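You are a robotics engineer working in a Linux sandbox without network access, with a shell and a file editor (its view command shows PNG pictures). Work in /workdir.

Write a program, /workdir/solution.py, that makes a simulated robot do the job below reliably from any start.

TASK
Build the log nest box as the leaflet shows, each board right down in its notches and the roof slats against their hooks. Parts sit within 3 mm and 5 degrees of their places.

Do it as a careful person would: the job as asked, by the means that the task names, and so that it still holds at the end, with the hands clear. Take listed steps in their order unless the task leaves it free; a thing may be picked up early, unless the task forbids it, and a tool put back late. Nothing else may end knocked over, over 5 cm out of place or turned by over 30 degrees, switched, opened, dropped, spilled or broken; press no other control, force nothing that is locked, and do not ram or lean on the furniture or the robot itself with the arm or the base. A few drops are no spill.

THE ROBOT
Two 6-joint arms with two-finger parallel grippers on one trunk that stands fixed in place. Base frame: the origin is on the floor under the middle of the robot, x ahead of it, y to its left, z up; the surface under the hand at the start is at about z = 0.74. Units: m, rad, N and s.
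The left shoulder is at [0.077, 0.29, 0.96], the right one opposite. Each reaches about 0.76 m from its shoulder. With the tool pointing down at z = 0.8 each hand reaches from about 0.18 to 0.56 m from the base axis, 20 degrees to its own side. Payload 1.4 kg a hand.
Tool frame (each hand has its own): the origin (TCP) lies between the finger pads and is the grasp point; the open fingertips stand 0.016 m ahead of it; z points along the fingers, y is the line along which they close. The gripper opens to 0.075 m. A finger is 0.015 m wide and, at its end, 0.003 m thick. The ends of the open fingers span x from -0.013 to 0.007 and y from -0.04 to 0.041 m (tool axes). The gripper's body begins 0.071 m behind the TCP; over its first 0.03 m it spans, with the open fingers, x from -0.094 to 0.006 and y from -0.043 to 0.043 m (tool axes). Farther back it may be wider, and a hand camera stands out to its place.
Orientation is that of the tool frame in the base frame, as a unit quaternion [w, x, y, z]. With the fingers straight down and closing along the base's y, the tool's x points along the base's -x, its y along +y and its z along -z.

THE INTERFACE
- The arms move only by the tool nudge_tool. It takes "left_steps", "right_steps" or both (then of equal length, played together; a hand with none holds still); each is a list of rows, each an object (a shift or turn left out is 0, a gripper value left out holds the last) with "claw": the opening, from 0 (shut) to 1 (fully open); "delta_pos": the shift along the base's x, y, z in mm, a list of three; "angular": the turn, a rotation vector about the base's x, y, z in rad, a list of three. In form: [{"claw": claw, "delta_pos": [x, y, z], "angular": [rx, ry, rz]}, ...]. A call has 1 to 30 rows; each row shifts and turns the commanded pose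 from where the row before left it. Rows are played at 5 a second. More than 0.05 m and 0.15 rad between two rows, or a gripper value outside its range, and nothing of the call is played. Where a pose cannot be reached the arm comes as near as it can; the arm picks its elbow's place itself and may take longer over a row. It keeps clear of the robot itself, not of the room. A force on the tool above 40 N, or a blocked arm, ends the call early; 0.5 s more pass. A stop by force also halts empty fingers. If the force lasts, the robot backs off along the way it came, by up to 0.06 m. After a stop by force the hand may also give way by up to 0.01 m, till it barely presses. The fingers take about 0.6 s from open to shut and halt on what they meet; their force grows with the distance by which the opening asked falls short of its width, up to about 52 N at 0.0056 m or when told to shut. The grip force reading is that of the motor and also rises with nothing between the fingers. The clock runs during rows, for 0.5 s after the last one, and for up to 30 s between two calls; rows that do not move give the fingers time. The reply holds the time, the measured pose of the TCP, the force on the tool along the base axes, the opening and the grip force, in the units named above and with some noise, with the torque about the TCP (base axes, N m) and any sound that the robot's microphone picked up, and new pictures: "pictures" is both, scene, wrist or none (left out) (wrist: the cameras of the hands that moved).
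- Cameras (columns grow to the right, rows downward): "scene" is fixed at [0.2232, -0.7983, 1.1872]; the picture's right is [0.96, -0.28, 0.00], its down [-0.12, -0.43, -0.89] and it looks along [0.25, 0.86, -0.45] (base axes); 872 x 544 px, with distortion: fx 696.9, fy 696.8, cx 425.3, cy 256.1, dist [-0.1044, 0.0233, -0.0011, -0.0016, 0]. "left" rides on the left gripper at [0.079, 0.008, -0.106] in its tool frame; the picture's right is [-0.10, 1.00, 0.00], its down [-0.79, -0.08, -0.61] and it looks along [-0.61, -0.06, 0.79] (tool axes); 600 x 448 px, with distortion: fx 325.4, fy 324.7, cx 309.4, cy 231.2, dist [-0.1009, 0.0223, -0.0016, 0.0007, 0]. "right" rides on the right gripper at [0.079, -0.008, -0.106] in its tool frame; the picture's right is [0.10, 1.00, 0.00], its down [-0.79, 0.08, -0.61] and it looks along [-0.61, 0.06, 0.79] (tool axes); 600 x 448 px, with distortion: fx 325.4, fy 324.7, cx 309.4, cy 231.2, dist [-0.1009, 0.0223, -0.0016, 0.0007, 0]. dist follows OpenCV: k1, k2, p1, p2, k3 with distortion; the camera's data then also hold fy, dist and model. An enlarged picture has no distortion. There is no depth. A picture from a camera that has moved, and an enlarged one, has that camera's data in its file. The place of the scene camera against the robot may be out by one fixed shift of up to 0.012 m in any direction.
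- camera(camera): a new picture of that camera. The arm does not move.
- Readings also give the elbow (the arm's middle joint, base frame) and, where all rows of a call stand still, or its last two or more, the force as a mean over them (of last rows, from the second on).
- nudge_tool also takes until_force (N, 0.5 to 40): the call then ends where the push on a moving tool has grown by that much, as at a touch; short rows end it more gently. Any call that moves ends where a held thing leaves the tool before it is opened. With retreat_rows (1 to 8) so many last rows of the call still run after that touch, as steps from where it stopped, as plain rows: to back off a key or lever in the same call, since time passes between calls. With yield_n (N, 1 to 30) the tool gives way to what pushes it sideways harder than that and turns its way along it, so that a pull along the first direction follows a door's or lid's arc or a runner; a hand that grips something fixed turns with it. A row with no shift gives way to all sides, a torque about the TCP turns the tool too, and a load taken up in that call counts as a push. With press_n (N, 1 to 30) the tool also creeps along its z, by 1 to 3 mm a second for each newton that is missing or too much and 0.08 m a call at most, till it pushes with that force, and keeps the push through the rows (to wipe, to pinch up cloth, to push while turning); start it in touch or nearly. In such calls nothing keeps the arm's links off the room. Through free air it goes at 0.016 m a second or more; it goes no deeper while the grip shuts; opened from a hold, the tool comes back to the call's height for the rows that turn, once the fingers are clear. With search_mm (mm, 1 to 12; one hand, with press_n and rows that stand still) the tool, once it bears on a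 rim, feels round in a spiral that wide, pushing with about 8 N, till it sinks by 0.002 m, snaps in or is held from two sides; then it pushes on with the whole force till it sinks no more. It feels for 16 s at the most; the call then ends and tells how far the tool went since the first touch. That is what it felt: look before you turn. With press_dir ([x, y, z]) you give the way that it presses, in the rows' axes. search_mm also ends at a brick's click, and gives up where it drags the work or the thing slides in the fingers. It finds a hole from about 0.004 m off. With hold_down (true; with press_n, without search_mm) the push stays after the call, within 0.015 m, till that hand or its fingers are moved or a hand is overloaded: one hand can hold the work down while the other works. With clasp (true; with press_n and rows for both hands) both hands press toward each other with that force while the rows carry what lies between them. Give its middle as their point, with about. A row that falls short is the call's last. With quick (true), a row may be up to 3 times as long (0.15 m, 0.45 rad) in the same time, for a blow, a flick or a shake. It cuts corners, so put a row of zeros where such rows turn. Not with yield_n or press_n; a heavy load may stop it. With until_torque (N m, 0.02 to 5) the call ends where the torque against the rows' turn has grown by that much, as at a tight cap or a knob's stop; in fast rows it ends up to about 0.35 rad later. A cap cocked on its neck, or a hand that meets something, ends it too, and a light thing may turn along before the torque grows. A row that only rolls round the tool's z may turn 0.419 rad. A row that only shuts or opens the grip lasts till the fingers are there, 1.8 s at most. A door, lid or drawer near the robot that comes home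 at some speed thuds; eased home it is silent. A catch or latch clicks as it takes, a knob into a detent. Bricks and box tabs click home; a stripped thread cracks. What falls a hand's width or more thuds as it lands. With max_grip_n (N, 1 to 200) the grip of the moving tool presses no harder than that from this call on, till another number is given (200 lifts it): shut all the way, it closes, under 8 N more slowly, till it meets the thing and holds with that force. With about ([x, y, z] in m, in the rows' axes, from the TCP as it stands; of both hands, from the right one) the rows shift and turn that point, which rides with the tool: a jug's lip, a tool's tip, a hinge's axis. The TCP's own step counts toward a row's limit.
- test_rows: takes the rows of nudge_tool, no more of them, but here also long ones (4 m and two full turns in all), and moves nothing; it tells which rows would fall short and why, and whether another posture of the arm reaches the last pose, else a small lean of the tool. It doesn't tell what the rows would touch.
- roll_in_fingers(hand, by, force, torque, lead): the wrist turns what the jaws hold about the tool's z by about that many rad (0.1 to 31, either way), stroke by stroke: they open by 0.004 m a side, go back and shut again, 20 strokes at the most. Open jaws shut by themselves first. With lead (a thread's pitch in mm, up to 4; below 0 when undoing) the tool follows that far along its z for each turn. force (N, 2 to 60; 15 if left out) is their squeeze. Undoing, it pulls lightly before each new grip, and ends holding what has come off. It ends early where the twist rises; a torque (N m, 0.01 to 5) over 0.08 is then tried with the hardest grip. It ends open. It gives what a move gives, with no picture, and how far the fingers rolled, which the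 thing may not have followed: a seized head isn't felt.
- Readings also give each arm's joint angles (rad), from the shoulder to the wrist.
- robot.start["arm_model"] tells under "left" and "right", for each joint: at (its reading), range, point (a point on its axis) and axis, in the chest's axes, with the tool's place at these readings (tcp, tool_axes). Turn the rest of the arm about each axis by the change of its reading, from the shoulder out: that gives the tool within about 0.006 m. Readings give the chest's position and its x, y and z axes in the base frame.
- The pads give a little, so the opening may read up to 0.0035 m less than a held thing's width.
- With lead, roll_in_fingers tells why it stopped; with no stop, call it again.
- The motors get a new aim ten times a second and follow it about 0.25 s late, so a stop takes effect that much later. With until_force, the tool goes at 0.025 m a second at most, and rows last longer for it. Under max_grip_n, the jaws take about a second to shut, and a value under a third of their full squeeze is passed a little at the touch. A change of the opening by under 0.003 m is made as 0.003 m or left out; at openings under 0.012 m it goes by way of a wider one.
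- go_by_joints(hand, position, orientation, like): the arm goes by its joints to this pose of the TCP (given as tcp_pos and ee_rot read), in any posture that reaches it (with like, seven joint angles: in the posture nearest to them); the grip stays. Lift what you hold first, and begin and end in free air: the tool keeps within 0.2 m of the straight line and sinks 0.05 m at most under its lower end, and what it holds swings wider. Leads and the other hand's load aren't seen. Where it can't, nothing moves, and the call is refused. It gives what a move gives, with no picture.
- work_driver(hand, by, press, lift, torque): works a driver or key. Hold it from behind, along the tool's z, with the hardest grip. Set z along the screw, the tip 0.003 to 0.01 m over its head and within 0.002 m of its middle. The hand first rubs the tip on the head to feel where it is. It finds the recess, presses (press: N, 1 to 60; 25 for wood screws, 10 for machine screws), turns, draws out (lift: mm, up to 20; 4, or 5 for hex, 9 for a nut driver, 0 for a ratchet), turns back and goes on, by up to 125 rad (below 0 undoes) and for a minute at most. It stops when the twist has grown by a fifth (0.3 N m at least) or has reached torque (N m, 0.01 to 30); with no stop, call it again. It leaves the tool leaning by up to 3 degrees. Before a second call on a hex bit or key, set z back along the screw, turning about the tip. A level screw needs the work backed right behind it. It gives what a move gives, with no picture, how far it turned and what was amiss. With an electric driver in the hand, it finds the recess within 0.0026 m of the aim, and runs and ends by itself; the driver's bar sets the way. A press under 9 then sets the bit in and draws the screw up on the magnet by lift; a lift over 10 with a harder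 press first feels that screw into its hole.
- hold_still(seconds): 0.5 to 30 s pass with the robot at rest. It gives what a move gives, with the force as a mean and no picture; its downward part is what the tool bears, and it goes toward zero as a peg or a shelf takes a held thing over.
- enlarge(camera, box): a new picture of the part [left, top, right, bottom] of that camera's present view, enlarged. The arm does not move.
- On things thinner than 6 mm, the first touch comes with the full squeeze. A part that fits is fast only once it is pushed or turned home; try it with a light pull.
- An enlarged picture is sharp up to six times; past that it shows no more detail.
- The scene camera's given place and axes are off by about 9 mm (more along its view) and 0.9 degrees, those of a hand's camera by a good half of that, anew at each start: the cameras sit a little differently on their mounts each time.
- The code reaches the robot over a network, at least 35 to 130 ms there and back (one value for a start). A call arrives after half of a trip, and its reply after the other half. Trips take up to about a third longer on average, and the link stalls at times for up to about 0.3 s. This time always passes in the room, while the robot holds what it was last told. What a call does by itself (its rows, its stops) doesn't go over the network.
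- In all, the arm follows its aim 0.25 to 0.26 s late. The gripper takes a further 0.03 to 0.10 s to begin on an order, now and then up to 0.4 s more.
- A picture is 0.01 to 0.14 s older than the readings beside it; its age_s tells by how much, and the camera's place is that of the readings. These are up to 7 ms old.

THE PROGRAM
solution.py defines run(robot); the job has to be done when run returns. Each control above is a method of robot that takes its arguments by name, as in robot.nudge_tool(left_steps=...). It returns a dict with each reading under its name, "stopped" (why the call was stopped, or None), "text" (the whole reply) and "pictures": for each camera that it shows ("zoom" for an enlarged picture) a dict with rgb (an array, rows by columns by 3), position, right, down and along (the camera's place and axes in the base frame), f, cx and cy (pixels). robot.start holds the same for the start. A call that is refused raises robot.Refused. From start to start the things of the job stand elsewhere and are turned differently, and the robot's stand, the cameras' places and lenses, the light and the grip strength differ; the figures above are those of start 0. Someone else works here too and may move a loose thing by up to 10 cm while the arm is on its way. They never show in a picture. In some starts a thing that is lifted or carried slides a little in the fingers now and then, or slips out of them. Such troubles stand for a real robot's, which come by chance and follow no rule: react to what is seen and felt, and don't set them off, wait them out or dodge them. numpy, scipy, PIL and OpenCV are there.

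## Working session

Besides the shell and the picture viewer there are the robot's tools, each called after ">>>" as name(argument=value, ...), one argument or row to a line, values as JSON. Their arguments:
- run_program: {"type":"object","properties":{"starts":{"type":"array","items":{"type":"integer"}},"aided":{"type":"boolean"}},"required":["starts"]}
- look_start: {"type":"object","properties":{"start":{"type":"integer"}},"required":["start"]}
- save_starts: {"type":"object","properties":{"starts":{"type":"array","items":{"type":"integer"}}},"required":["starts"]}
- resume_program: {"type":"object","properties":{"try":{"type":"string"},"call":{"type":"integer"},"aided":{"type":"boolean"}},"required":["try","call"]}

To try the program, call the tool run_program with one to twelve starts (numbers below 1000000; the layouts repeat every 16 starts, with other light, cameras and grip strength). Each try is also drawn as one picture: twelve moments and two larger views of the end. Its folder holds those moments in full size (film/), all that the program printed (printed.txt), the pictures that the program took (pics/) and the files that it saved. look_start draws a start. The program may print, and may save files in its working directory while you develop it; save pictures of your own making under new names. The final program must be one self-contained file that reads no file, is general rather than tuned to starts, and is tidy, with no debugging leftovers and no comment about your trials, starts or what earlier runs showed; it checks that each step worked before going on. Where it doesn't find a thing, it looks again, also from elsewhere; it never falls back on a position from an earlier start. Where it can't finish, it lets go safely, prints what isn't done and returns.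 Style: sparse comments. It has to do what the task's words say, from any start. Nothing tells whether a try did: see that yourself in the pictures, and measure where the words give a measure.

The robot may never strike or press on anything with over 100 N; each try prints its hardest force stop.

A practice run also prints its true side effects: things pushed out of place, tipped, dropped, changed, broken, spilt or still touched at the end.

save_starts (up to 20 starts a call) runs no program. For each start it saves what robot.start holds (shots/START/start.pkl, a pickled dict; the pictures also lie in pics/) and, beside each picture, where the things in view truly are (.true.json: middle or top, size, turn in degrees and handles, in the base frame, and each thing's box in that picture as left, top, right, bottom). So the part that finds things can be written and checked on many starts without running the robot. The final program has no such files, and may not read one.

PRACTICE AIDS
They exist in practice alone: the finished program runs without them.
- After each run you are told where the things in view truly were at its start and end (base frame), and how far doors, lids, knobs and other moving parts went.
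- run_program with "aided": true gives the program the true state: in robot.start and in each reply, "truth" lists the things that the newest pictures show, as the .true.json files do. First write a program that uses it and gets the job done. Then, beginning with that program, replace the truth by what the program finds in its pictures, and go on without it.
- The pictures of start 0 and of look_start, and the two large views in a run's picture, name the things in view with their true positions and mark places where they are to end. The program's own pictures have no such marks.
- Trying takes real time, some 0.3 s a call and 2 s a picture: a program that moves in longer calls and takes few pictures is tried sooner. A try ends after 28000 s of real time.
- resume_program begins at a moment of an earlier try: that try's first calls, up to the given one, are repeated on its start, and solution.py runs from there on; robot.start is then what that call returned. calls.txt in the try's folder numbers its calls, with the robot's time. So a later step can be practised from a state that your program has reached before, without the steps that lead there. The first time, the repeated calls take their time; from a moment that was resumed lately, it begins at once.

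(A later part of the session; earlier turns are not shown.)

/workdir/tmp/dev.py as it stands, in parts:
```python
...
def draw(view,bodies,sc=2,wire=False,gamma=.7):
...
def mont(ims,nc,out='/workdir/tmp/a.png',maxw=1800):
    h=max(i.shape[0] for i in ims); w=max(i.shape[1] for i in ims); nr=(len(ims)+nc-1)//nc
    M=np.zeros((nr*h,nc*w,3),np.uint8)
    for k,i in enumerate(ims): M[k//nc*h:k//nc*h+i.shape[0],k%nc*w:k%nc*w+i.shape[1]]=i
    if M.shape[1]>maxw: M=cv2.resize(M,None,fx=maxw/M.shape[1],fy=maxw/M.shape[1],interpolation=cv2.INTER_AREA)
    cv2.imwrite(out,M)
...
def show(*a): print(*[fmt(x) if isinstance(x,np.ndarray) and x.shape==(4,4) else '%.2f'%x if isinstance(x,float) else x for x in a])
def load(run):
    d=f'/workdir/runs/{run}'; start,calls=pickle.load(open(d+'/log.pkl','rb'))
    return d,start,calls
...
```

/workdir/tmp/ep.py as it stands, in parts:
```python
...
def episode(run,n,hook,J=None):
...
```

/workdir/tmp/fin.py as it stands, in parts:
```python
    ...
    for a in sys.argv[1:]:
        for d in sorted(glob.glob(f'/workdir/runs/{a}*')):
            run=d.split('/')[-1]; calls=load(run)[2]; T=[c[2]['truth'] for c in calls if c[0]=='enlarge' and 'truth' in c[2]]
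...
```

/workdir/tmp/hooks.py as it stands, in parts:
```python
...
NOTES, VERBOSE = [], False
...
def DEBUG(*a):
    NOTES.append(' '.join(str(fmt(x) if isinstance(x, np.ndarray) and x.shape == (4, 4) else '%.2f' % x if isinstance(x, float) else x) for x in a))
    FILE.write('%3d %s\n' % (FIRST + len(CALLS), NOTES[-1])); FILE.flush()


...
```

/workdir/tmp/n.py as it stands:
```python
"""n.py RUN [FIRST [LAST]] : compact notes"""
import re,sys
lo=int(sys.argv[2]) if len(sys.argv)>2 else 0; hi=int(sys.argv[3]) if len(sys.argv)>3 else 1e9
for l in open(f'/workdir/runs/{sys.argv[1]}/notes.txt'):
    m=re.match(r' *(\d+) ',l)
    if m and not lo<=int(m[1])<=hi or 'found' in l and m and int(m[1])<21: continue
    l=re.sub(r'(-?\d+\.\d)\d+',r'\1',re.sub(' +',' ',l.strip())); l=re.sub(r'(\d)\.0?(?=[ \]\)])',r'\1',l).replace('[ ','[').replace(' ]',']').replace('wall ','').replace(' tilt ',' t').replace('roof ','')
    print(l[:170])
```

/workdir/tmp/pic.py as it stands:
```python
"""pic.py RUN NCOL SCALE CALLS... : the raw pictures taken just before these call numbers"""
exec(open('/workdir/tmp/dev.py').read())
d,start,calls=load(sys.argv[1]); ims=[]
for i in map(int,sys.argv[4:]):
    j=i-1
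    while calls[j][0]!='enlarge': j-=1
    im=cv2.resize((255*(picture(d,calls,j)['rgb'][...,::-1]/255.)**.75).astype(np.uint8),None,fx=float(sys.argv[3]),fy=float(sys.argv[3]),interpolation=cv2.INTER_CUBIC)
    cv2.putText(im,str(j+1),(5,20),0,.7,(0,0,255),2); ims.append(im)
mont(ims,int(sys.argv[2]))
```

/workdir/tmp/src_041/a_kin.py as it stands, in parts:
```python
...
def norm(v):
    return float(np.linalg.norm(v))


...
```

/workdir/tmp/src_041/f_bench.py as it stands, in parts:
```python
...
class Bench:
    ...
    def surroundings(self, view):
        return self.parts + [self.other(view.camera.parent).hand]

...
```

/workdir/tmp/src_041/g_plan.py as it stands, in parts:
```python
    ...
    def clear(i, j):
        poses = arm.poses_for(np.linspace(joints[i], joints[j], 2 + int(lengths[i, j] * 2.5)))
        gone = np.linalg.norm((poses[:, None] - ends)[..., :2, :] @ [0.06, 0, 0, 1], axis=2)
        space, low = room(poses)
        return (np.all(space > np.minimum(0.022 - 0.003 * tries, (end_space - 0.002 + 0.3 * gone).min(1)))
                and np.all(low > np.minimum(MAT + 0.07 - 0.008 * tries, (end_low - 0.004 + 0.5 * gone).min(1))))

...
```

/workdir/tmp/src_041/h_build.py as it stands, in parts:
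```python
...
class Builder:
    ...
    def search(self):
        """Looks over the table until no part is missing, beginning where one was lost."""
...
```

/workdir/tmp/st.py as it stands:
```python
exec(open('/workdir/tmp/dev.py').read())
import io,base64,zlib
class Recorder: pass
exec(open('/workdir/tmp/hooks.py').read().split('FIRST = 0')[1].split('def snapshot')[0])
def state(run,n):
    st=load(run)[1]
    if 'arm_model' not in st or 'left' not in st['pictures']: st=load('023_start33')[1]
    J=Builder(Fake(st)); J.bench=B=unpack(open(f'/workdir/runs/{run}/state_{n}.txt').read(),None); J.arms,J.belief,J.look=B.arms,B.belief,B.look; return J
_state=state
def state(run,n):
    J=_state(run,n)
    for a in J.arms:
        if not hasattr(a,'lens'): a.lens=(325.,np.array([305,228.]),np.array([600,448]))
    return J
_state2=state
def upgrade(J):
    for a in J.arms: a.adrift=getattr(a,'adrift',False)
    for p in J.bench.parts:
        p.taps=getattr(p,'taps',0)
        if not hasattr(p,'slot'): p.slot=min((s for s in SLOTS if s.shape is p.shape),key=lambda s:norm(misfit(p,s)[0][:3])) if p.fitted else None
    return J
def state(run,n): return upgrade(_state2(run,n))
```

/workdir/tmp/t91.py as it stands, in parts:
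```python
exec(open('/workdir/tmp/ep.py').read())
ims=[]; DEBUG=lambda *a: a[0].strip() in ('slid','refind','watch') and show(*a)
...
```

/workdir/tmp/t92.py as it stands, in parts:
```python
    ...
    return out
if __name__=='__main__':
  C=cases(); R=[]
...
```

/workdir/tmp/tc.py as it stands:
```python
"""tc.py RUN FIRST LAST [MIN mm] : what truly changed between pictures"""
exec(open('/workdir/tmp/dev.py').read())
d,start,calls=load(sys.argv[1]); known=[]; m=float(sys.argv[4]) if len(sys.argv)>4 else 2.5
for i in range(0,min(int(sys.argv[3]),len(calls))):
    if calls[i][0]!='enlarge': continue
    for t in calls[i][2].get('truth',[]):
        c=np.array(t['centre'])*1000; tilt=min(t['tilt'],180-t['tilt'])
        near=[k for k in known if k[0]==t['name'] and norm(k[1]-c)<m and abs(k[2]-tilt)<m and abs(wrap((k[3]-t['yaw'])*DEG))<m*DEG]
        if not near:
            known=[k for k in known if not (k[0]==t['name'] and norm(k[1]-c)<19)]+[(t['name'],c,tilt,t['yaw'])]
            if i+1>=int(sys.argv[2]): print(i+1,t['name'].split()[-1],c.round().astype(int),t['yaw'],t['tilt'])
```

View /workdir/runs/041_start100/film.png

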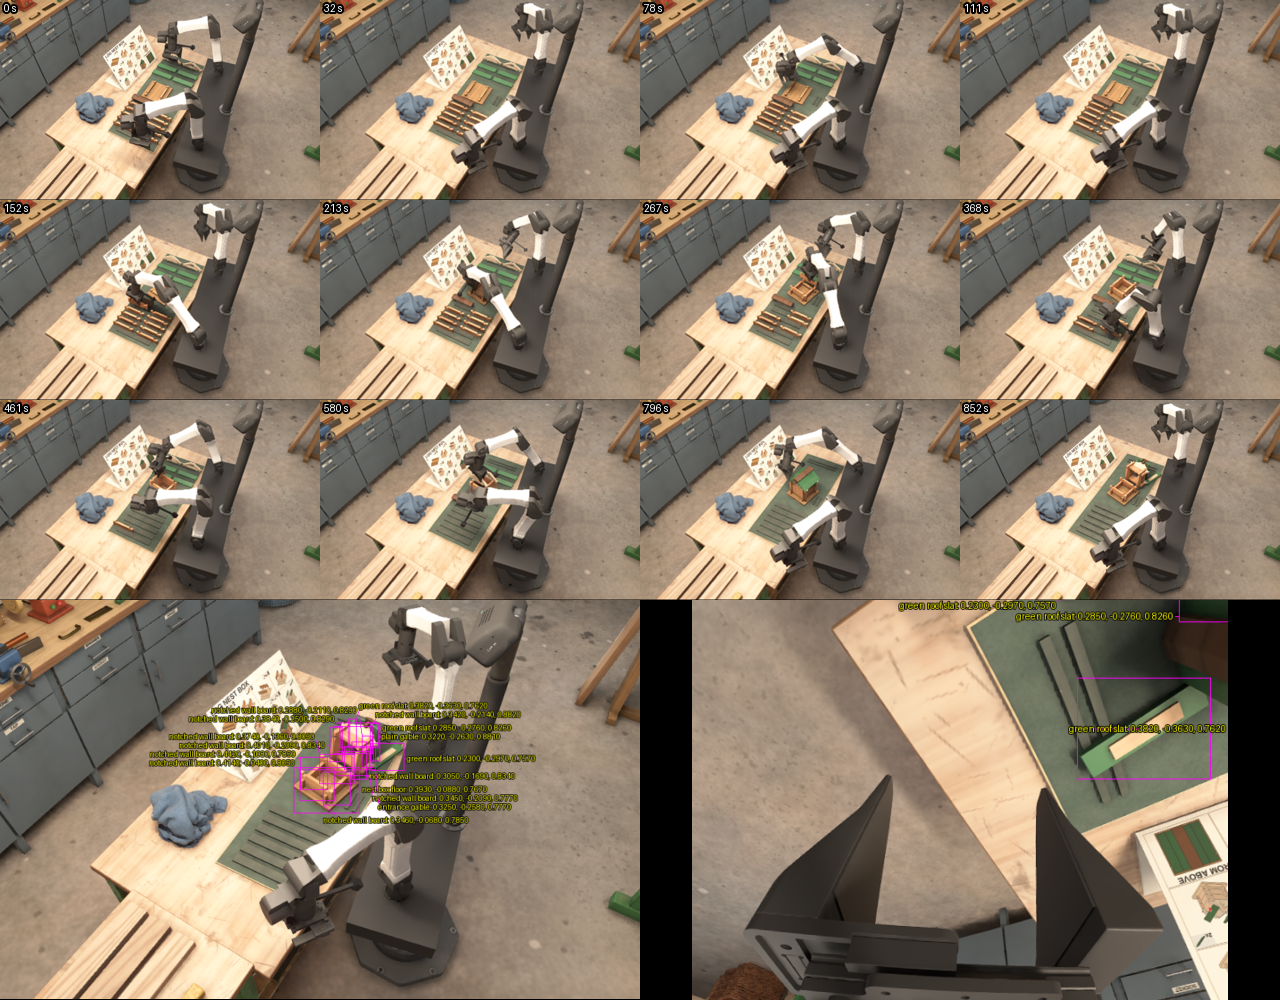

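```bash
cd /workdir && python tmp/tc.py 041_start100 545 573 0.9 | cut -c1-60 | head -30; python tmp/pic.py 041_start100 3 1 550 554 556 562 568 572; cat > tmp/calls2.py <<'EOF'
exec(open('/workdir/tmp/dev.py').read())
d,start,calls=load(sys.argv[1])
for i in range(int(sys.argv[2])-1,int(sys.argv[3])):
    c=calls[i]
    if c[0]=='nudge_tool':
        s='left' if 'left_steps' in c[1] else 'right'; rows=c[1][s+'_steps']
        print(i+1,s,len(rows),np.sum([r['delta_pos'] for r in rows],0).round(1),np.array(c[2][s+'_tcp_pos'])*1000,c[2][s+'_force'],c[2][s+'_finger_gap'])
EOF
python tmp/calls2.py 041_start100 549 574
```

```text
554 slat [340 -67 895] -22.0 35
554 slat [ 448 -110  896] -22.0 35
554 slat [368 -79 917] -22.0 35
556 gable [413 -40 896] -22.0 0
556 slat [339 -67 895] -22.0 35
556 slat [ 447 -112  895] -22.0 35
558 board [ 442 -109  864] 67.0 0
558 board [414 -41 845] -22.0 0
558 board [ 442 -108  785] -112.0 0
558 gable [ 374 -137  896] -23.0 0
558 gable [414 -41 896] -23.0 0
558 slat [340 -67 895] -23.0 35
558 slat [ 446 -113  895] -23.0 35
558 slat [368 -80 917] -23.0 35
560 board [346 -69 864] -113.0 0
560 gable [413 -41 896] -23.0 0
560 slat [339 -67 895] -23.0 35
560 slat [ 446 -113  895] -22.0 35
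562 gable [ 373 -137  896] -23.0 0
562 slat [ 446 -113  895] -23.0 35
564 board [ 442 -109  825] 67.0 0
564 board [346 -69 785] -112.0 0
564 board [ 374 -137  805] -22.0 0
564 board [346 -69 825] -113.0 0
564 board [414 -41 845] -23.0 0
564 board [ 374 -137  845] -23.0 0
564 slat [339 -68 895] -23.0 35
564 slat [ 446 -114  895] -23.0 35
566 board [414 -41 805] -22.0 0
566 gable [414 -41 896] -23.0 0
549 right 27 [106.2  15.  -54. ] [472.8 -49.2 950.4] [-7.3, -1.8, -1.9] 0.0
551 right 4 [  6.6  15.2 -29.6] [478.7 -35.4 920.5] [-4.0, -1.6, -0.1] 0.0
552 right 2 [  2.2   8.1 -11.6] [481.7 -27.7 908.5] [-3.2, -1.2, -0.4] 0.0
553 right 2 [-2.9 -5.1  0.7] [480.8 -29.6 905.4] [3.3, 1.4, 0.6] 0.0
555 right 2 [-1.3 -5.1  3.3] [479.1 -33.9 907.4] [8.5, 2.5, -0.4] 0.0
557 right 1 [ 0.2 -3.4  1. ] [479.9 -37.6 908.7] [2.2, 1.4, 0.4] 0.0
559 right 1 [-0.9 -1.2 -0.6] [479.3 -37.7 909.4] [2.9, 1.8, -0.7] 0.0
561 right 1 [-0.8 -2.5 -1.3] [479.4 -38.1 909.8] [7.9, 2.8, 0.5] 0.0
563 right 1 [-1.3 -3.3 -1.3] [478.6 -40.6 911.5] [0.5, 1.5, 0.7] 0.0
565 right 1 [-0.7 -1.9 -2.5] [478.6 -40.6 911. ] [1.8, 1.9, 1.6] 0.0
567 right 1 [-1.  -2.9 -1.4] [478.5 -41.  911. ] [3.4, 3.7, 1.5] 0.0
569 right 1 [-1.4 -3.3 -0.8] [478.  -41.6 911.6] [5.4, 4.4, 1.5] 0.0
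571 right 1 [-1.4 -3.3 -0.6] [478.1 -42.5 911.9] [7.6, 6.3, 1.4] 0.0
573 right 5 [ -8.2 -11.6  39.3] [469.1 -61.2 943.2] [0.2, 2.2, -0.4] 0.0
574 right 7 [-79.8 -47.1  57.3] [ 383.2 -116.7  999. ] [-5.9, -1.5, -2.0] 0.075
```

View /workdir/tmp/a.png

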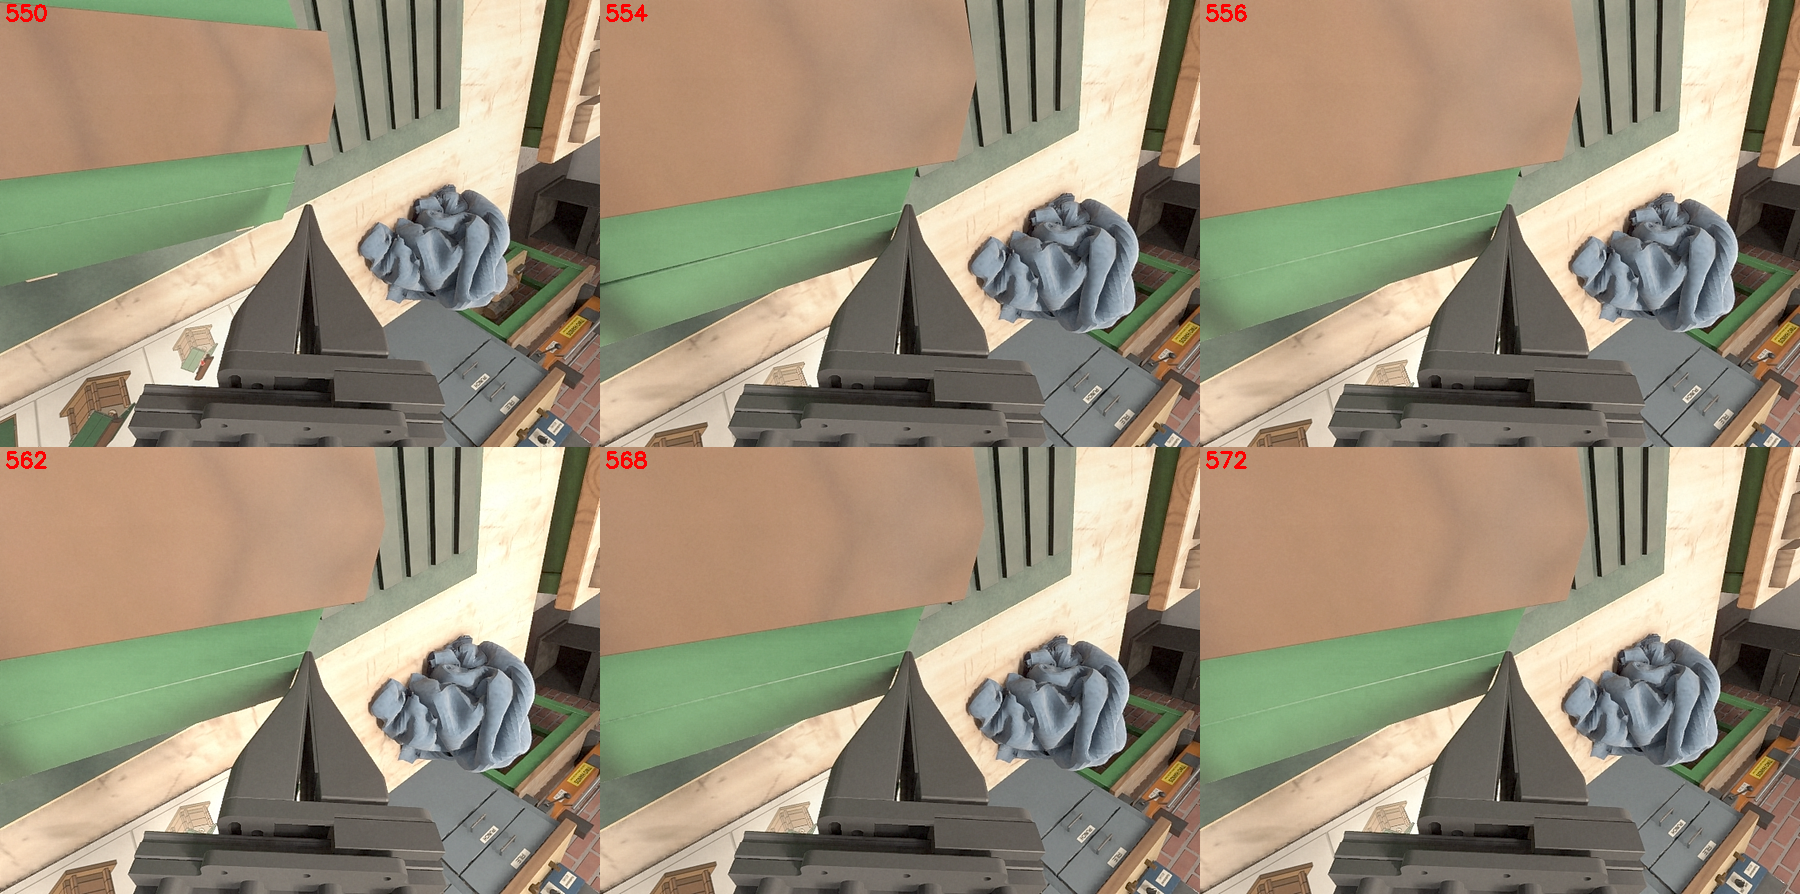

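```bash
cd /workdir && python tmp/fin.py 041_start110;  python tmp/n.py 041_start110 400 | grep -v " line \| watch \| wriggle\| hover\| entry\|outlook\| gap\|choose" | cut -c1-170; grep -c " tap " runs/041*/notes.txt; python tmp/n.py 041_start107 | grep -A14 "fingers missed" | cut -c1-150;  python tmp/n.py 041_start107 | grep -B5 -A8 "slipped out" | cut -c1-150
```

```text
start110 15 boards 1.9 max 3.1 (1.7 -0.7 -0.4) (0.2 -0.6 -0.4) (-3.0 -0.4 0.2) (-0.8 0.3 -0.4) (-2.3 -0.4 0.4) | bel -0.4 -0.9 1.1 -1.1 (-0.4 0.6 1.4)
402 take right slat (545.7 -129.3 754.2 | -179.7 t0) tool (529.4 -129.3 769.3 | -179.7 t10) moved [-0.1 -0 0]
424 down [0.7 1.1 1.1] [0.1 -0 0.2] play [0.3 0.3]
428 placed [-0.1 0.3 0.7] [0.8 0 0] 0 (495.2 45.2 749.5 | 90.6 t0.1)
431 take left slat (375.6 -130.3 754.2 | 0.3 t0.1) tool (356.5 -130.4 769.4 | -179.7 t20) moved [-0 0 -0]
452 down [2.4 -1.4 0] [-0.4 -0.1 -0.3] play [-0 1.4]
456 down [1.5 -1.7 -0] [-0 -0 -0.3] play [0 1.6]
460 placed [-0.4 1.5 -0.2] [0.6 0 0.1] 0 (494.9 45.5 749.5 | 90.9 t0.1)
462 take right slat (546.1 -209.5 754.1 | -179.7 t0.1) tool (483.5 -209.7 768.6 | -179.7 t30) moved [-0 -0 -0]
472 take left slat (365.1 173.1 927 | 92.7 t7.2) tool (361.6 214.7 942.6 | 86.3 t43.4) moved [-0 0.1 -0.2]
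492 down [2.5 -1.2 0.1] [-0.4 -0.7 -0.4] play [-0.3 2]
496 down [0.4 -0.4 -0] [0.4 -0.4 0] play [-0.3 2.2]
500 placed [0.6 1.6 -0.4] [0.2 0.1 0.3] 0 (494.9 45.2 749.5 | 90.8 t0.1)
502 take right slat (376 -210.6 754 | -179.7 t0.1) tool (359.6 -210.6 769.1 | -179.7 t10.1) moved [-0 0 -0]
522 down [-0.2 2 1.7] [0.3 -0.2 0.3] play [0.4 -0.3]
526 placed [-0.6 -0.6 1.3] [0.1 0.3 0.2] 0 (494.8 44.7 749.5 | 90.5 t0.1)
529 take left ridge (337.6 44.5 750.6 | -89.7 t0.2) tool (337.3 66.2 792.5 | 90.2 t30) moved [-0 -0 -0]
554 down [-0.7 -0 2.5] [-0.2 -1.1 0.4] play [0 0.3]
559 down [-0.1 -0.2 1.3] [0 0 0.2] play [-0.1 0.4]
563 placed [-0.3 0.7 1.5] [-0.1 -0 0.3] 0 (494.5 45 749.5 | 90 t0.1)
563 inspect [494.4 14.7 899.4] left (481.9 66.2 1001.8 | -91.9 t27.2)
566 inspect [494.4 74.7 899.5] left (485.5 122.5 996.7 | -79.6 t25.7)
568 end [-0.6 -0.1 0.6] [-0.2 -0.5 0.6] [-0.3 0.8 0.5] [-0.8 0 1.1] [1 0.4 0.4] [-1 -0.2 1.1] [-0.3 0.5 1.4]
runs/041_start100/notes.txt:10
runs/041_start101/notes.txt:3
runs/041_start102/notes.txt:0
runs/041_start103/notes.txt:0
runs/041_start104/notes.txt:0
runs/041_start105/notes.txt:0
runs/041_start106/notes.txt:0
runs/041_start107/notes.txt:0
runs/041_start108/notes.txt:3
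runs/041_start109/notes.txt:0
runs/041_start110/notes.txt:0
runs/041_start111/notes.txt:14
469 TROUBLE the fingers missed the slat
469 choose slat 6 0.0
471 take right slat (525.8 -327.4 754.2 | 173.5 t0) tool (509.6 -325.5 769.3 | 173.5 t10) moved [-0 0 0]
474 gap 37 [-0.3 -0.2 1.5] [-0.1 0.2 0.2]
478 refind slat (355.7 -296.7 748.8 | -177.2 t4.4) 0.7 9.3 0.6 [-0.8 11.3 -5.3]
478 refind slat (358.7 -308.3 754.1 | 173.5 t0.1) 1.7 17.1 0.6 [2.1 -0.2 0]
478 lost slat (356.5 -308 754.1 | 173.5 t0.1)
478 refind slat (368.9 -233.2 757.3 | -4.1 t0.8) 8.4 65.4 0.6 [3.3 -4.6 3.1]
478 refind slat (378.5 -229.8 754.2 | -6.1 t0.1) 7.4 67.3 0.6 [12.9 -1.2 0]
478 lost slat (365.6 -228.6 754.2 | -6.4 t0.1)
478 outlook (381.8 205.4 1101.3 | 56.7 t54.8)
480 watch True [-1.4 0 1.2 0.6 0.4 0]
480 hover True [-0.6 -3.1 43.6]
483 watch True [0 0 0 0.1 -0 0]
483 entry True [-1.4 0.9 34.4]
502 choose slat 7 1.7
504 take right slat (423.7 -280.7 754 | -160.1 t0) tool (436.6 -276.1 769.1 | -160.1 t10) moved [0.2 -0.1 0]
508 gap 37 [-0.9 -0.1 -1.5] [-0.2 -0 0.2]
510 STOPPED stopped in row 5 (right hand): the held thing left the tool; the commanded pose is now the measured one clock: 708.2 left_tcp_pos: [0.2, 0
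510 lost slat (417.4 -256.1 896.6 | 8.9 t5.9)
510 TROUBLE a slat slipped out of the right hand
510 inspect [417.3 -256.1 750] right (422.7 -279.4 873 | 122.3 t12.4)
512 inspect [420 -280 750] right (424.9 -315.2 867.7 | 102 t18.3)
514 inspect [420 -140 750] right (397.6 -187.5 875.9 | 81.3 t25.6)
516 inspect [270 -280 750] right (271.4 -314.7 870.6 | 90.3 t18)
518 inspect [570 -280 750] right (540.5 -307.6 871.7 | 63.1 t20.2)
520 inspect [420 -420 750] right (393.5 -440.4 867.9 | 44.8 t17.2)
522 inspect [270 -140 750] right (273.3 -169.7 869.7 | 95.8 t15.7)
524 inspect [570 -140 750] right (526.1 -226 891 | 106.5 t39.3)
```

```bash
cd /workdir && python tmp/n.py 041_start107 455 503 | grep -v " line " | cut -c1-170 | head -12; python tmp/calls2.py 041_start107 462 470; python tmp/tc.py 041_start107 455 520 | cut -c1-60 | head -20; python tmp/pic.py 041_start107 3 1 464 471 478 512 516 520
```

```text
457 watch True [-0.1 0.1 -0 -0 0 0.1]
457 down [1.1 -1.9 0.9] [0.1 -0.1 -0.2] play [-0.2 0.9]
461 watch True [-0.3 -0.3 -0.3 -0 0.2 -0]
461 placed [-0.5 0.1 1.5] [-0 -0 0.2] 0 (489.5 -89.6 749.5 | 61.2 t0.1)
461 choose slat 6 0.0
463 take right slat (365.7 -228.6 754.2 | -6.4 t0.1) tool (349.4 -226.8 769.3 | 173.6 t10) moved [-0 -0.1 -0]
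467 gap 0 [1.3 -0.8 6.5] [-0.1 0 0]
469 TROUBLE the fingers missed the slat
469 choose slat 6 0.0
471 take right slat (525.8 -327.4 754.2 | 173.5 t0) tool (509.6 -325.5 769.3 | 173.5 t10) moved [-0 0 0]
474 gap 37 [-0.3 -0.2 1.5] [-0.1 0.2 0.2]
478 refind slat (355.7 -296.7 748.8 | -177.2 t4.4) 0.7 9.3 0.6 [-0.8 11.3 -5.3]
462 right 10 [ -24.7   26.9 -257.5] [ 337.5 -227.4  815. ] [-0.7, -1.6, 0.9] 0.0561
464 right 4 [ -1.9  -0.1 -34.9] [ 334.  -226.8  779.1] [-0.3, -0.3, 0.3] 0.0561
465 right 2 [ -1.4  -1.7 -12.1] [ 333.1 -227.9  774. ] [0.3, -0.3, 7.6] 0.0561
466 right 1 [ 0.  -0.7 -5.4] [ 333.  -227.7  773.6] [-3.1, -0.2, 12.0] 0.0559
467 right 1 [0. 0. 0.] [ 336.1 -230.6  768. ] [0.4, -0.1, 2.3] 0.0
468 right 1 [0. 0. 0.] [ 331.4 -252.   768.5] [-0.4, -4.6, 7.4] 0.0554
469 right 4 [ 0.6 -0.6 44.8] [ 330.7 -233.3  803.8] [2.2, 0.6, -1.6] 0.0561
470 right 7 [161.5 -93.6   7.3] [ 493.8 -322.1  814.7] [2.9, 0.5, -0.2] 0.0561
460 slat [504 -39 895] 61.0 35
463 slat [ 369 -242  757] -97.0 0
471 slat [ 408 -281  757] -70.0 0
471 slat [ 345 -344  757] -81.0 0
490 board [ 451 -135  865] -29.0 0
512 slat [ 423 -287  769] -75.0 90
```

View /workdir/tmp/a.png

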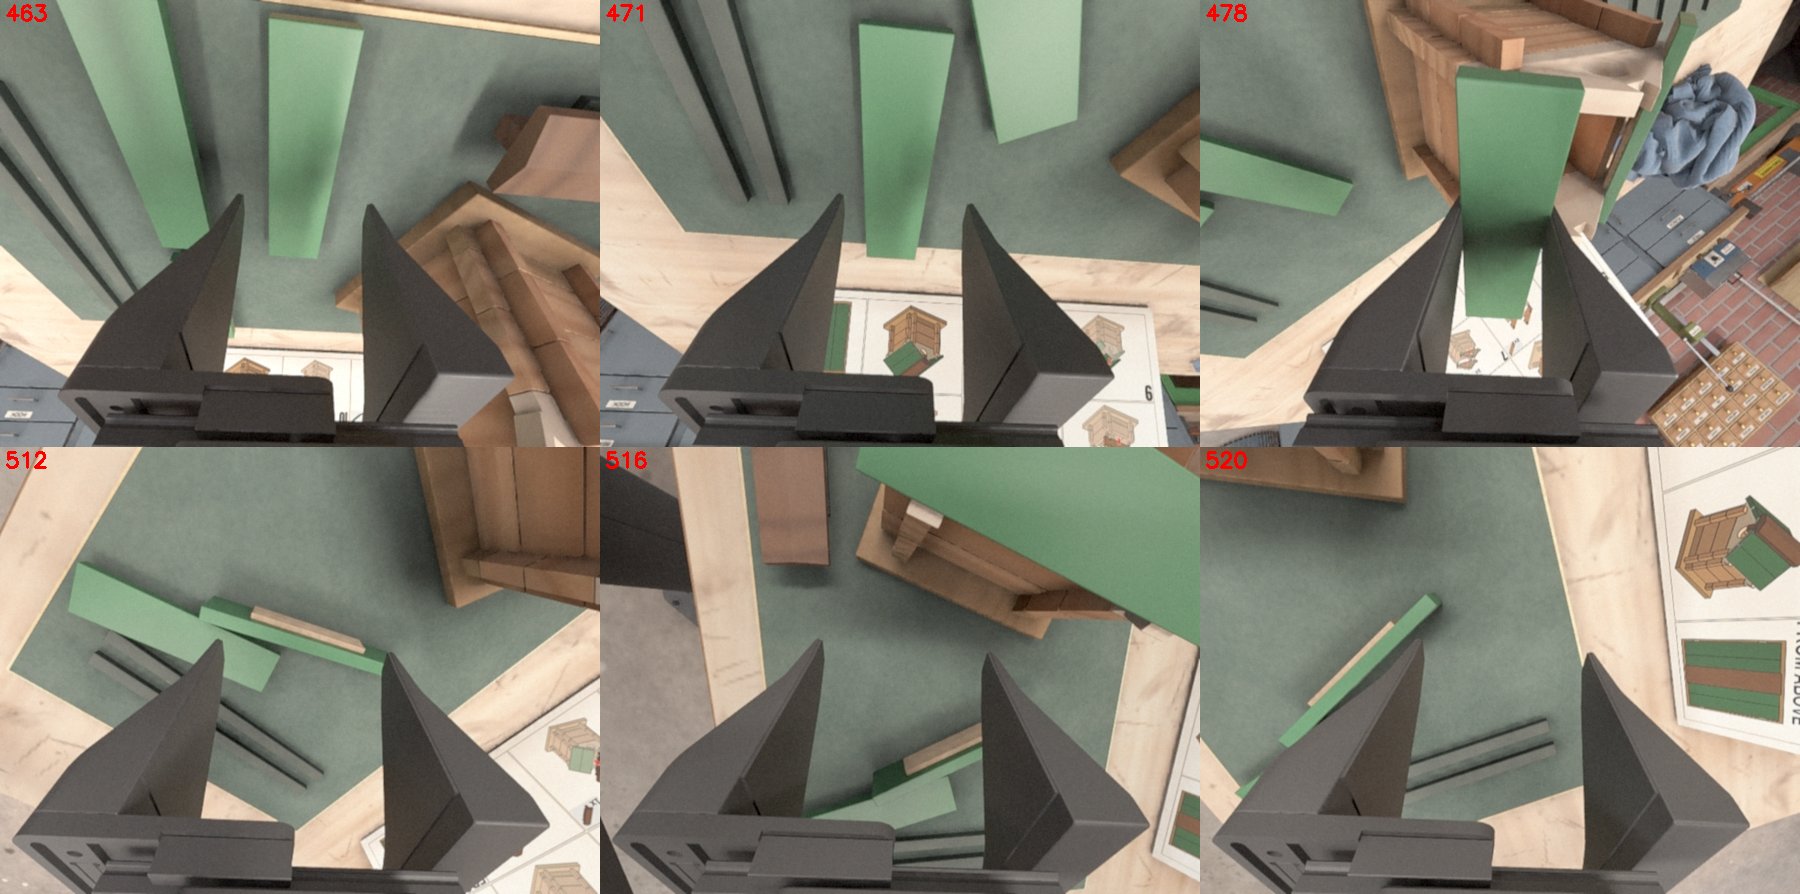

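```bash
cd /workdir && cat > tmp/drops.py <<'EOF'
exec(open('/workdir/tmp/dev.py').read())
import re
for d in sorted(sum((glob.glob(f'/workdir/runs/{a}*') for a in sys.argv[1:]),[])):
    try: L=open(d+'/notes.txt').read().splitlines()
    except: continue
    ns=[(int(l.split()[0]),l) for l in L if 'slipped out' in l and 'TROUBLE' in l]
    if not ns: continue
    run=d.split('/')[-1]; calls=load(run)[2]; first=int(L[0].split()[0]) if int(L[0].split()[0])>25 else 0
    for n,l in ns:
        name=re.search('a (.*) slipped',l).group(1); n0=n; n-=first
        lost=[x for x in L if x.split()[:2]==[str(n0),'lost']][0]; g=max(i for i in range(n) if calls[i][0]=='nudge_tool' and any(r.get('claw')==0 for k,v in calls[i][1].items() if 'steps' in k for r in v))
        T=lambda cs:[t for c in cs if c[0]=='enlarge' for t in c[2].get('truth',[]) if name in t['name']]
        old=T(calls[:n]); new=[t for t in T(calls[n:n+14]) if not any(norm(np.subtract(t['centre'],o['centre']))<.004 for o in old)]
        fl=[t['centre'] for c in calls[:n] if c[0]=='enlarge' for t in c[2].get('truth',[]) if 'floor' in t['name']]
        print(run,n0,'calls after grip',n-1-g,re.findall(r'row \d+',calls[n-1][2]['text'])[:1],lost.split('lost')[1],'->',new and (new[0]['centre'],new[0]['tilt']),'floor',fl and fl[-1][:2])
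EOF
python tmp/drops.py 0
```

```text
020_start23 145 calls after grip 2 ['row 5']  wall board (467.4 194.2 888.7 | -0.0 tilt 5.6) -> ([0.463, 0.219, 0.764], 90) floor [0.414, 0.0]
022_start23 285 calls after grip 1 ['row 4']  roof slat (453.4 -286.9 794.4 | -1.9 tilt 0.6) -> [] floor []
026_start40 197 calls after grip 2 ['row 4']  gable (426.0 116.5 899.5 | 9.9 tilt 1.5) -> ([0.384, 0.111, 0.777], 45) floor [0.433, 0.222]
026_start43 151 calls after grip 1 ['row 4']  wall board (416.7 253.9 813.3 | -6.5 tilt 0.0) -> ([0.396, 0.255, 0.77], 0) floor [0.471, -0.087]
026_start43 468 calls after grip 1 ['row 4']  roof slat (354.3 -308.1 797.5 | -6.7 tilt 0.7) -> ([0.334, -0.308, 0.757], 0) floor [0.474, -0.086]
026_start44 270 calls after grip 1 ['row 4']  roof slat (475.8 -291.9 793.7 | -11.9 tilt 0.6) -> ([0.459, -0.288, 0.757], 0) floor [0.455, -0.105]
026_start44 377 calls after grip 1 ['row 5']  ridge (309.0 -77.3 794.8 | 78.2 tilt 0.6) -> [] floor [0.455, -0.105]
026_start44 385 calls after grip 1 ['row 4']  ridge (304.2 -87.8 789.5 | 78.0 tilt 0.9) -> [] floor [0.455, -0.105]
027_start43 367 calls after grip 1 ['row 4']  roof slat (353.8 -307.6 795.9 | -6.5 tilt 0.4) -> ([0.335, -0.308, 0.757], 0) floor [0.476, -0.09]
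028_start49 245 calls after grip 1 ['row 4']  wall board (467.9 348.8 810.6 | 3.8 tilt 0.7) -> ([0.456, 0.345, 0.77], 0) floor [0.405, 0.004]
028_start55 571 calls after grip 1 ['row 4']  roof slat (286.4 -196.5 792.7 | 177.5 tilt 0.5) -> ([0.289, -0.191, 0.757], 0) floor [0.423, 0.005]
031_start57 428 calls after grip 1 ['row 4']  roof slat (507.4 -274.7 797.2 | 6.7 tilt 0.2) -> [] floor [0.416, -0.029]
031_start62 428 calls after grip 3 ['row 5']  roof slat (440.1 -111.6 878.4 | -1.1 tilt 16.3) -> ([0.407, -0.145, 0.757], 0) floor [0.485, 0.046]
033_start66 122 calls after grip 3 ['row 4']  wall board (478.5 45.2 889.7 | -15.9 tilt 0.4) -> ([0.452, 0.065, 0.764], 90) floor [0.413, -0.073]
033_start66 531 calls after grip 1 ['row 4']  ridge (262.4 -58.3 793.0 | 82.4 tilt 0.6) -> [] floor [0.413, -0.073]
033_start69 88 calls after grip 1 ['row 4']  wall board (492.1 205.9 809.1 | -2.6 tilt 0.5) -> ([0.48, 0.201, 0.77], 0) floor [0.407, -0.046]
035_start82 342 calls after grip 1 ['row 4']  wall board (344.2 290.7 814.6 | -7.5 tilt 0.6) -> ([0.33, 0.286, 0.77], 0) floor [0.43, -0.072]
035_start86 436 calls after grip 1 ['row 5']  roof slat (320.7 -180.8 793.9 | -7.7 tilt 0.6) -> ([0.317, -0.182, 0.757], 0) floor [0.453, -0.01]
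039_start82 499 calls after grip 2 ['row 7']  roof slat (376.7 -135.4 936.2 | 4.0 tilt 21.6) -> ([0.362, -0.209, 0.757], 180) floor [0.409, -0.068]
039_start93 766 calls after grip 4 ['row 8']  roof slat (372.1 -159.8 944.1 | -41.6 tilt 22.2) -> ([0.432, -0.283, 0.757], 0) floor [0.46, -0.103]
039_start99 64 calls after grip 3 ['row 6']  wall board (511.3 -14.3 871.3 | -53.9 tilt 72.3) -> ([0.517, 0.056, 0.755], 96) floor [0.385, -0.007]
041_start102 411 calls after grip 3 ['row 4']  roof slat (339.9 -152.8 862.8 | -21.1 tilt 13.0) -> ([0.333, -0.175, 0.757], 0) floor [0.461, 0.004]
041_start107 510 calls after grip 2 ['row 5']  roof slat (417.4 -256.1 896.6 | 8.9 tilt 5.9) -> ([0.423, -0.287, 0.769], 90) floor [0.475, -0.091]
```

```bash
cd /workdir && cat > tmp/lk.py <<'EOF'
"""lk.py RUN:STATE:CALL,CALL ... : plain looks from a snapshot on, with overlays at some calls"""
exec(open('/workdir/tmp/ep.py').read())
def draw2(v,B,sc=1):
    global Edges
    E=Edges; Edges=lambda view,b:E(view,b,B.surroundings(view))
    try: return draw(v,B.parts,sc)
    finally: Edges=E
if __name__=='__main__' and sys.argv[0].endswith('lk.py'):
  ims=[]
  for a in sys.argv[1:]:
    run,n,want=a.split(':'); want=list(map(int,want.split(','))); VERBOSE=True; buf=[]; DEBUG=lambda *a:buf.append(a)
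    def hook(J,arm,v,i,truth):
        if i in want:
            for b in buf[-4:]: show(i,*b)
            im=draw2(v,J.bench,448/v.size[1]*1.3); cv2.putText(im,run[9:]+':'+str(i),(5,20),0,.7,(0,0,255),2); ims.append(im)
        buf.clear()
        if i>=max(want): raise EOFError
    print(episode(run,int(n),hook))
  mont(ims,2 if len(ims)<5 else 3)
EOF
python tmp/lk.py 041_start100:548:550,554 039_start82:545:554,571 | cut -c1-250
```

```text
550   follow  slat 35/44  slat 2/5 ridge 54/95
550   follow  slat 35/44 ridge 54/95
554   follow  slat 14/39  slat 2/5 ridge 32/47
554   follow ridge 31/47
554   refind roof slat (456.7 -113.1 896.6 | 76.3 tilt 35.3) 14.80 58.56 0.60 [ 5.24 -2.73  3.  ]
554   refind roof slat (456.3 -100.7 893.7 | 68.0 tilt 35.0) 34.98 49.47 0.60 [4.89 9.65 0.07]
diverged at 554
554   follow floor 80/118 board 80/118 board 80/118 board 80/118 board 80/118 gable 80/118 gable 80/118  slat 61/88  slat 5/28  slat 17/30  slat 60/74
554   follow floor 81/118 board 81/118 board 81/118 board 81/118 board 81/118 gable 81/118 gable 81/118  slat 61/88  slat 16/30  slat 60/74
554   refind roof slat (431.9 -116.7 893.3 | 6.4 tilt 35.3) 4.34 27.60 0.60 [0. 0. 0.]
554   refind roof slat (427.4 -116.6 893.2 | 6.9 tilt 35.4) 6.44 23.33 0.60 [-4.5   0.08 -0.07]
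571   follow board 38/51 gable 38/51 gable 38/51  slat 56/69  slat 13/28  slat 34/59  slat 43/51
571   follow board 39/57 gable 39/57 gable 39/57  slat 56/69  slat 33/59  slat 43/51
571   refind roof slat (432.0 -117.7 894.7 | 7.0 tilt 37.6) 8.78 17.81 0.60 [ 0.13 -1.08  1.41]
571   refind roof slat (435.6 -116.3 893.3 | 6.5 tilt 35.3) 11.71 25.56 0.60 [3.73 0.27 0.02]
diverged at 571
```

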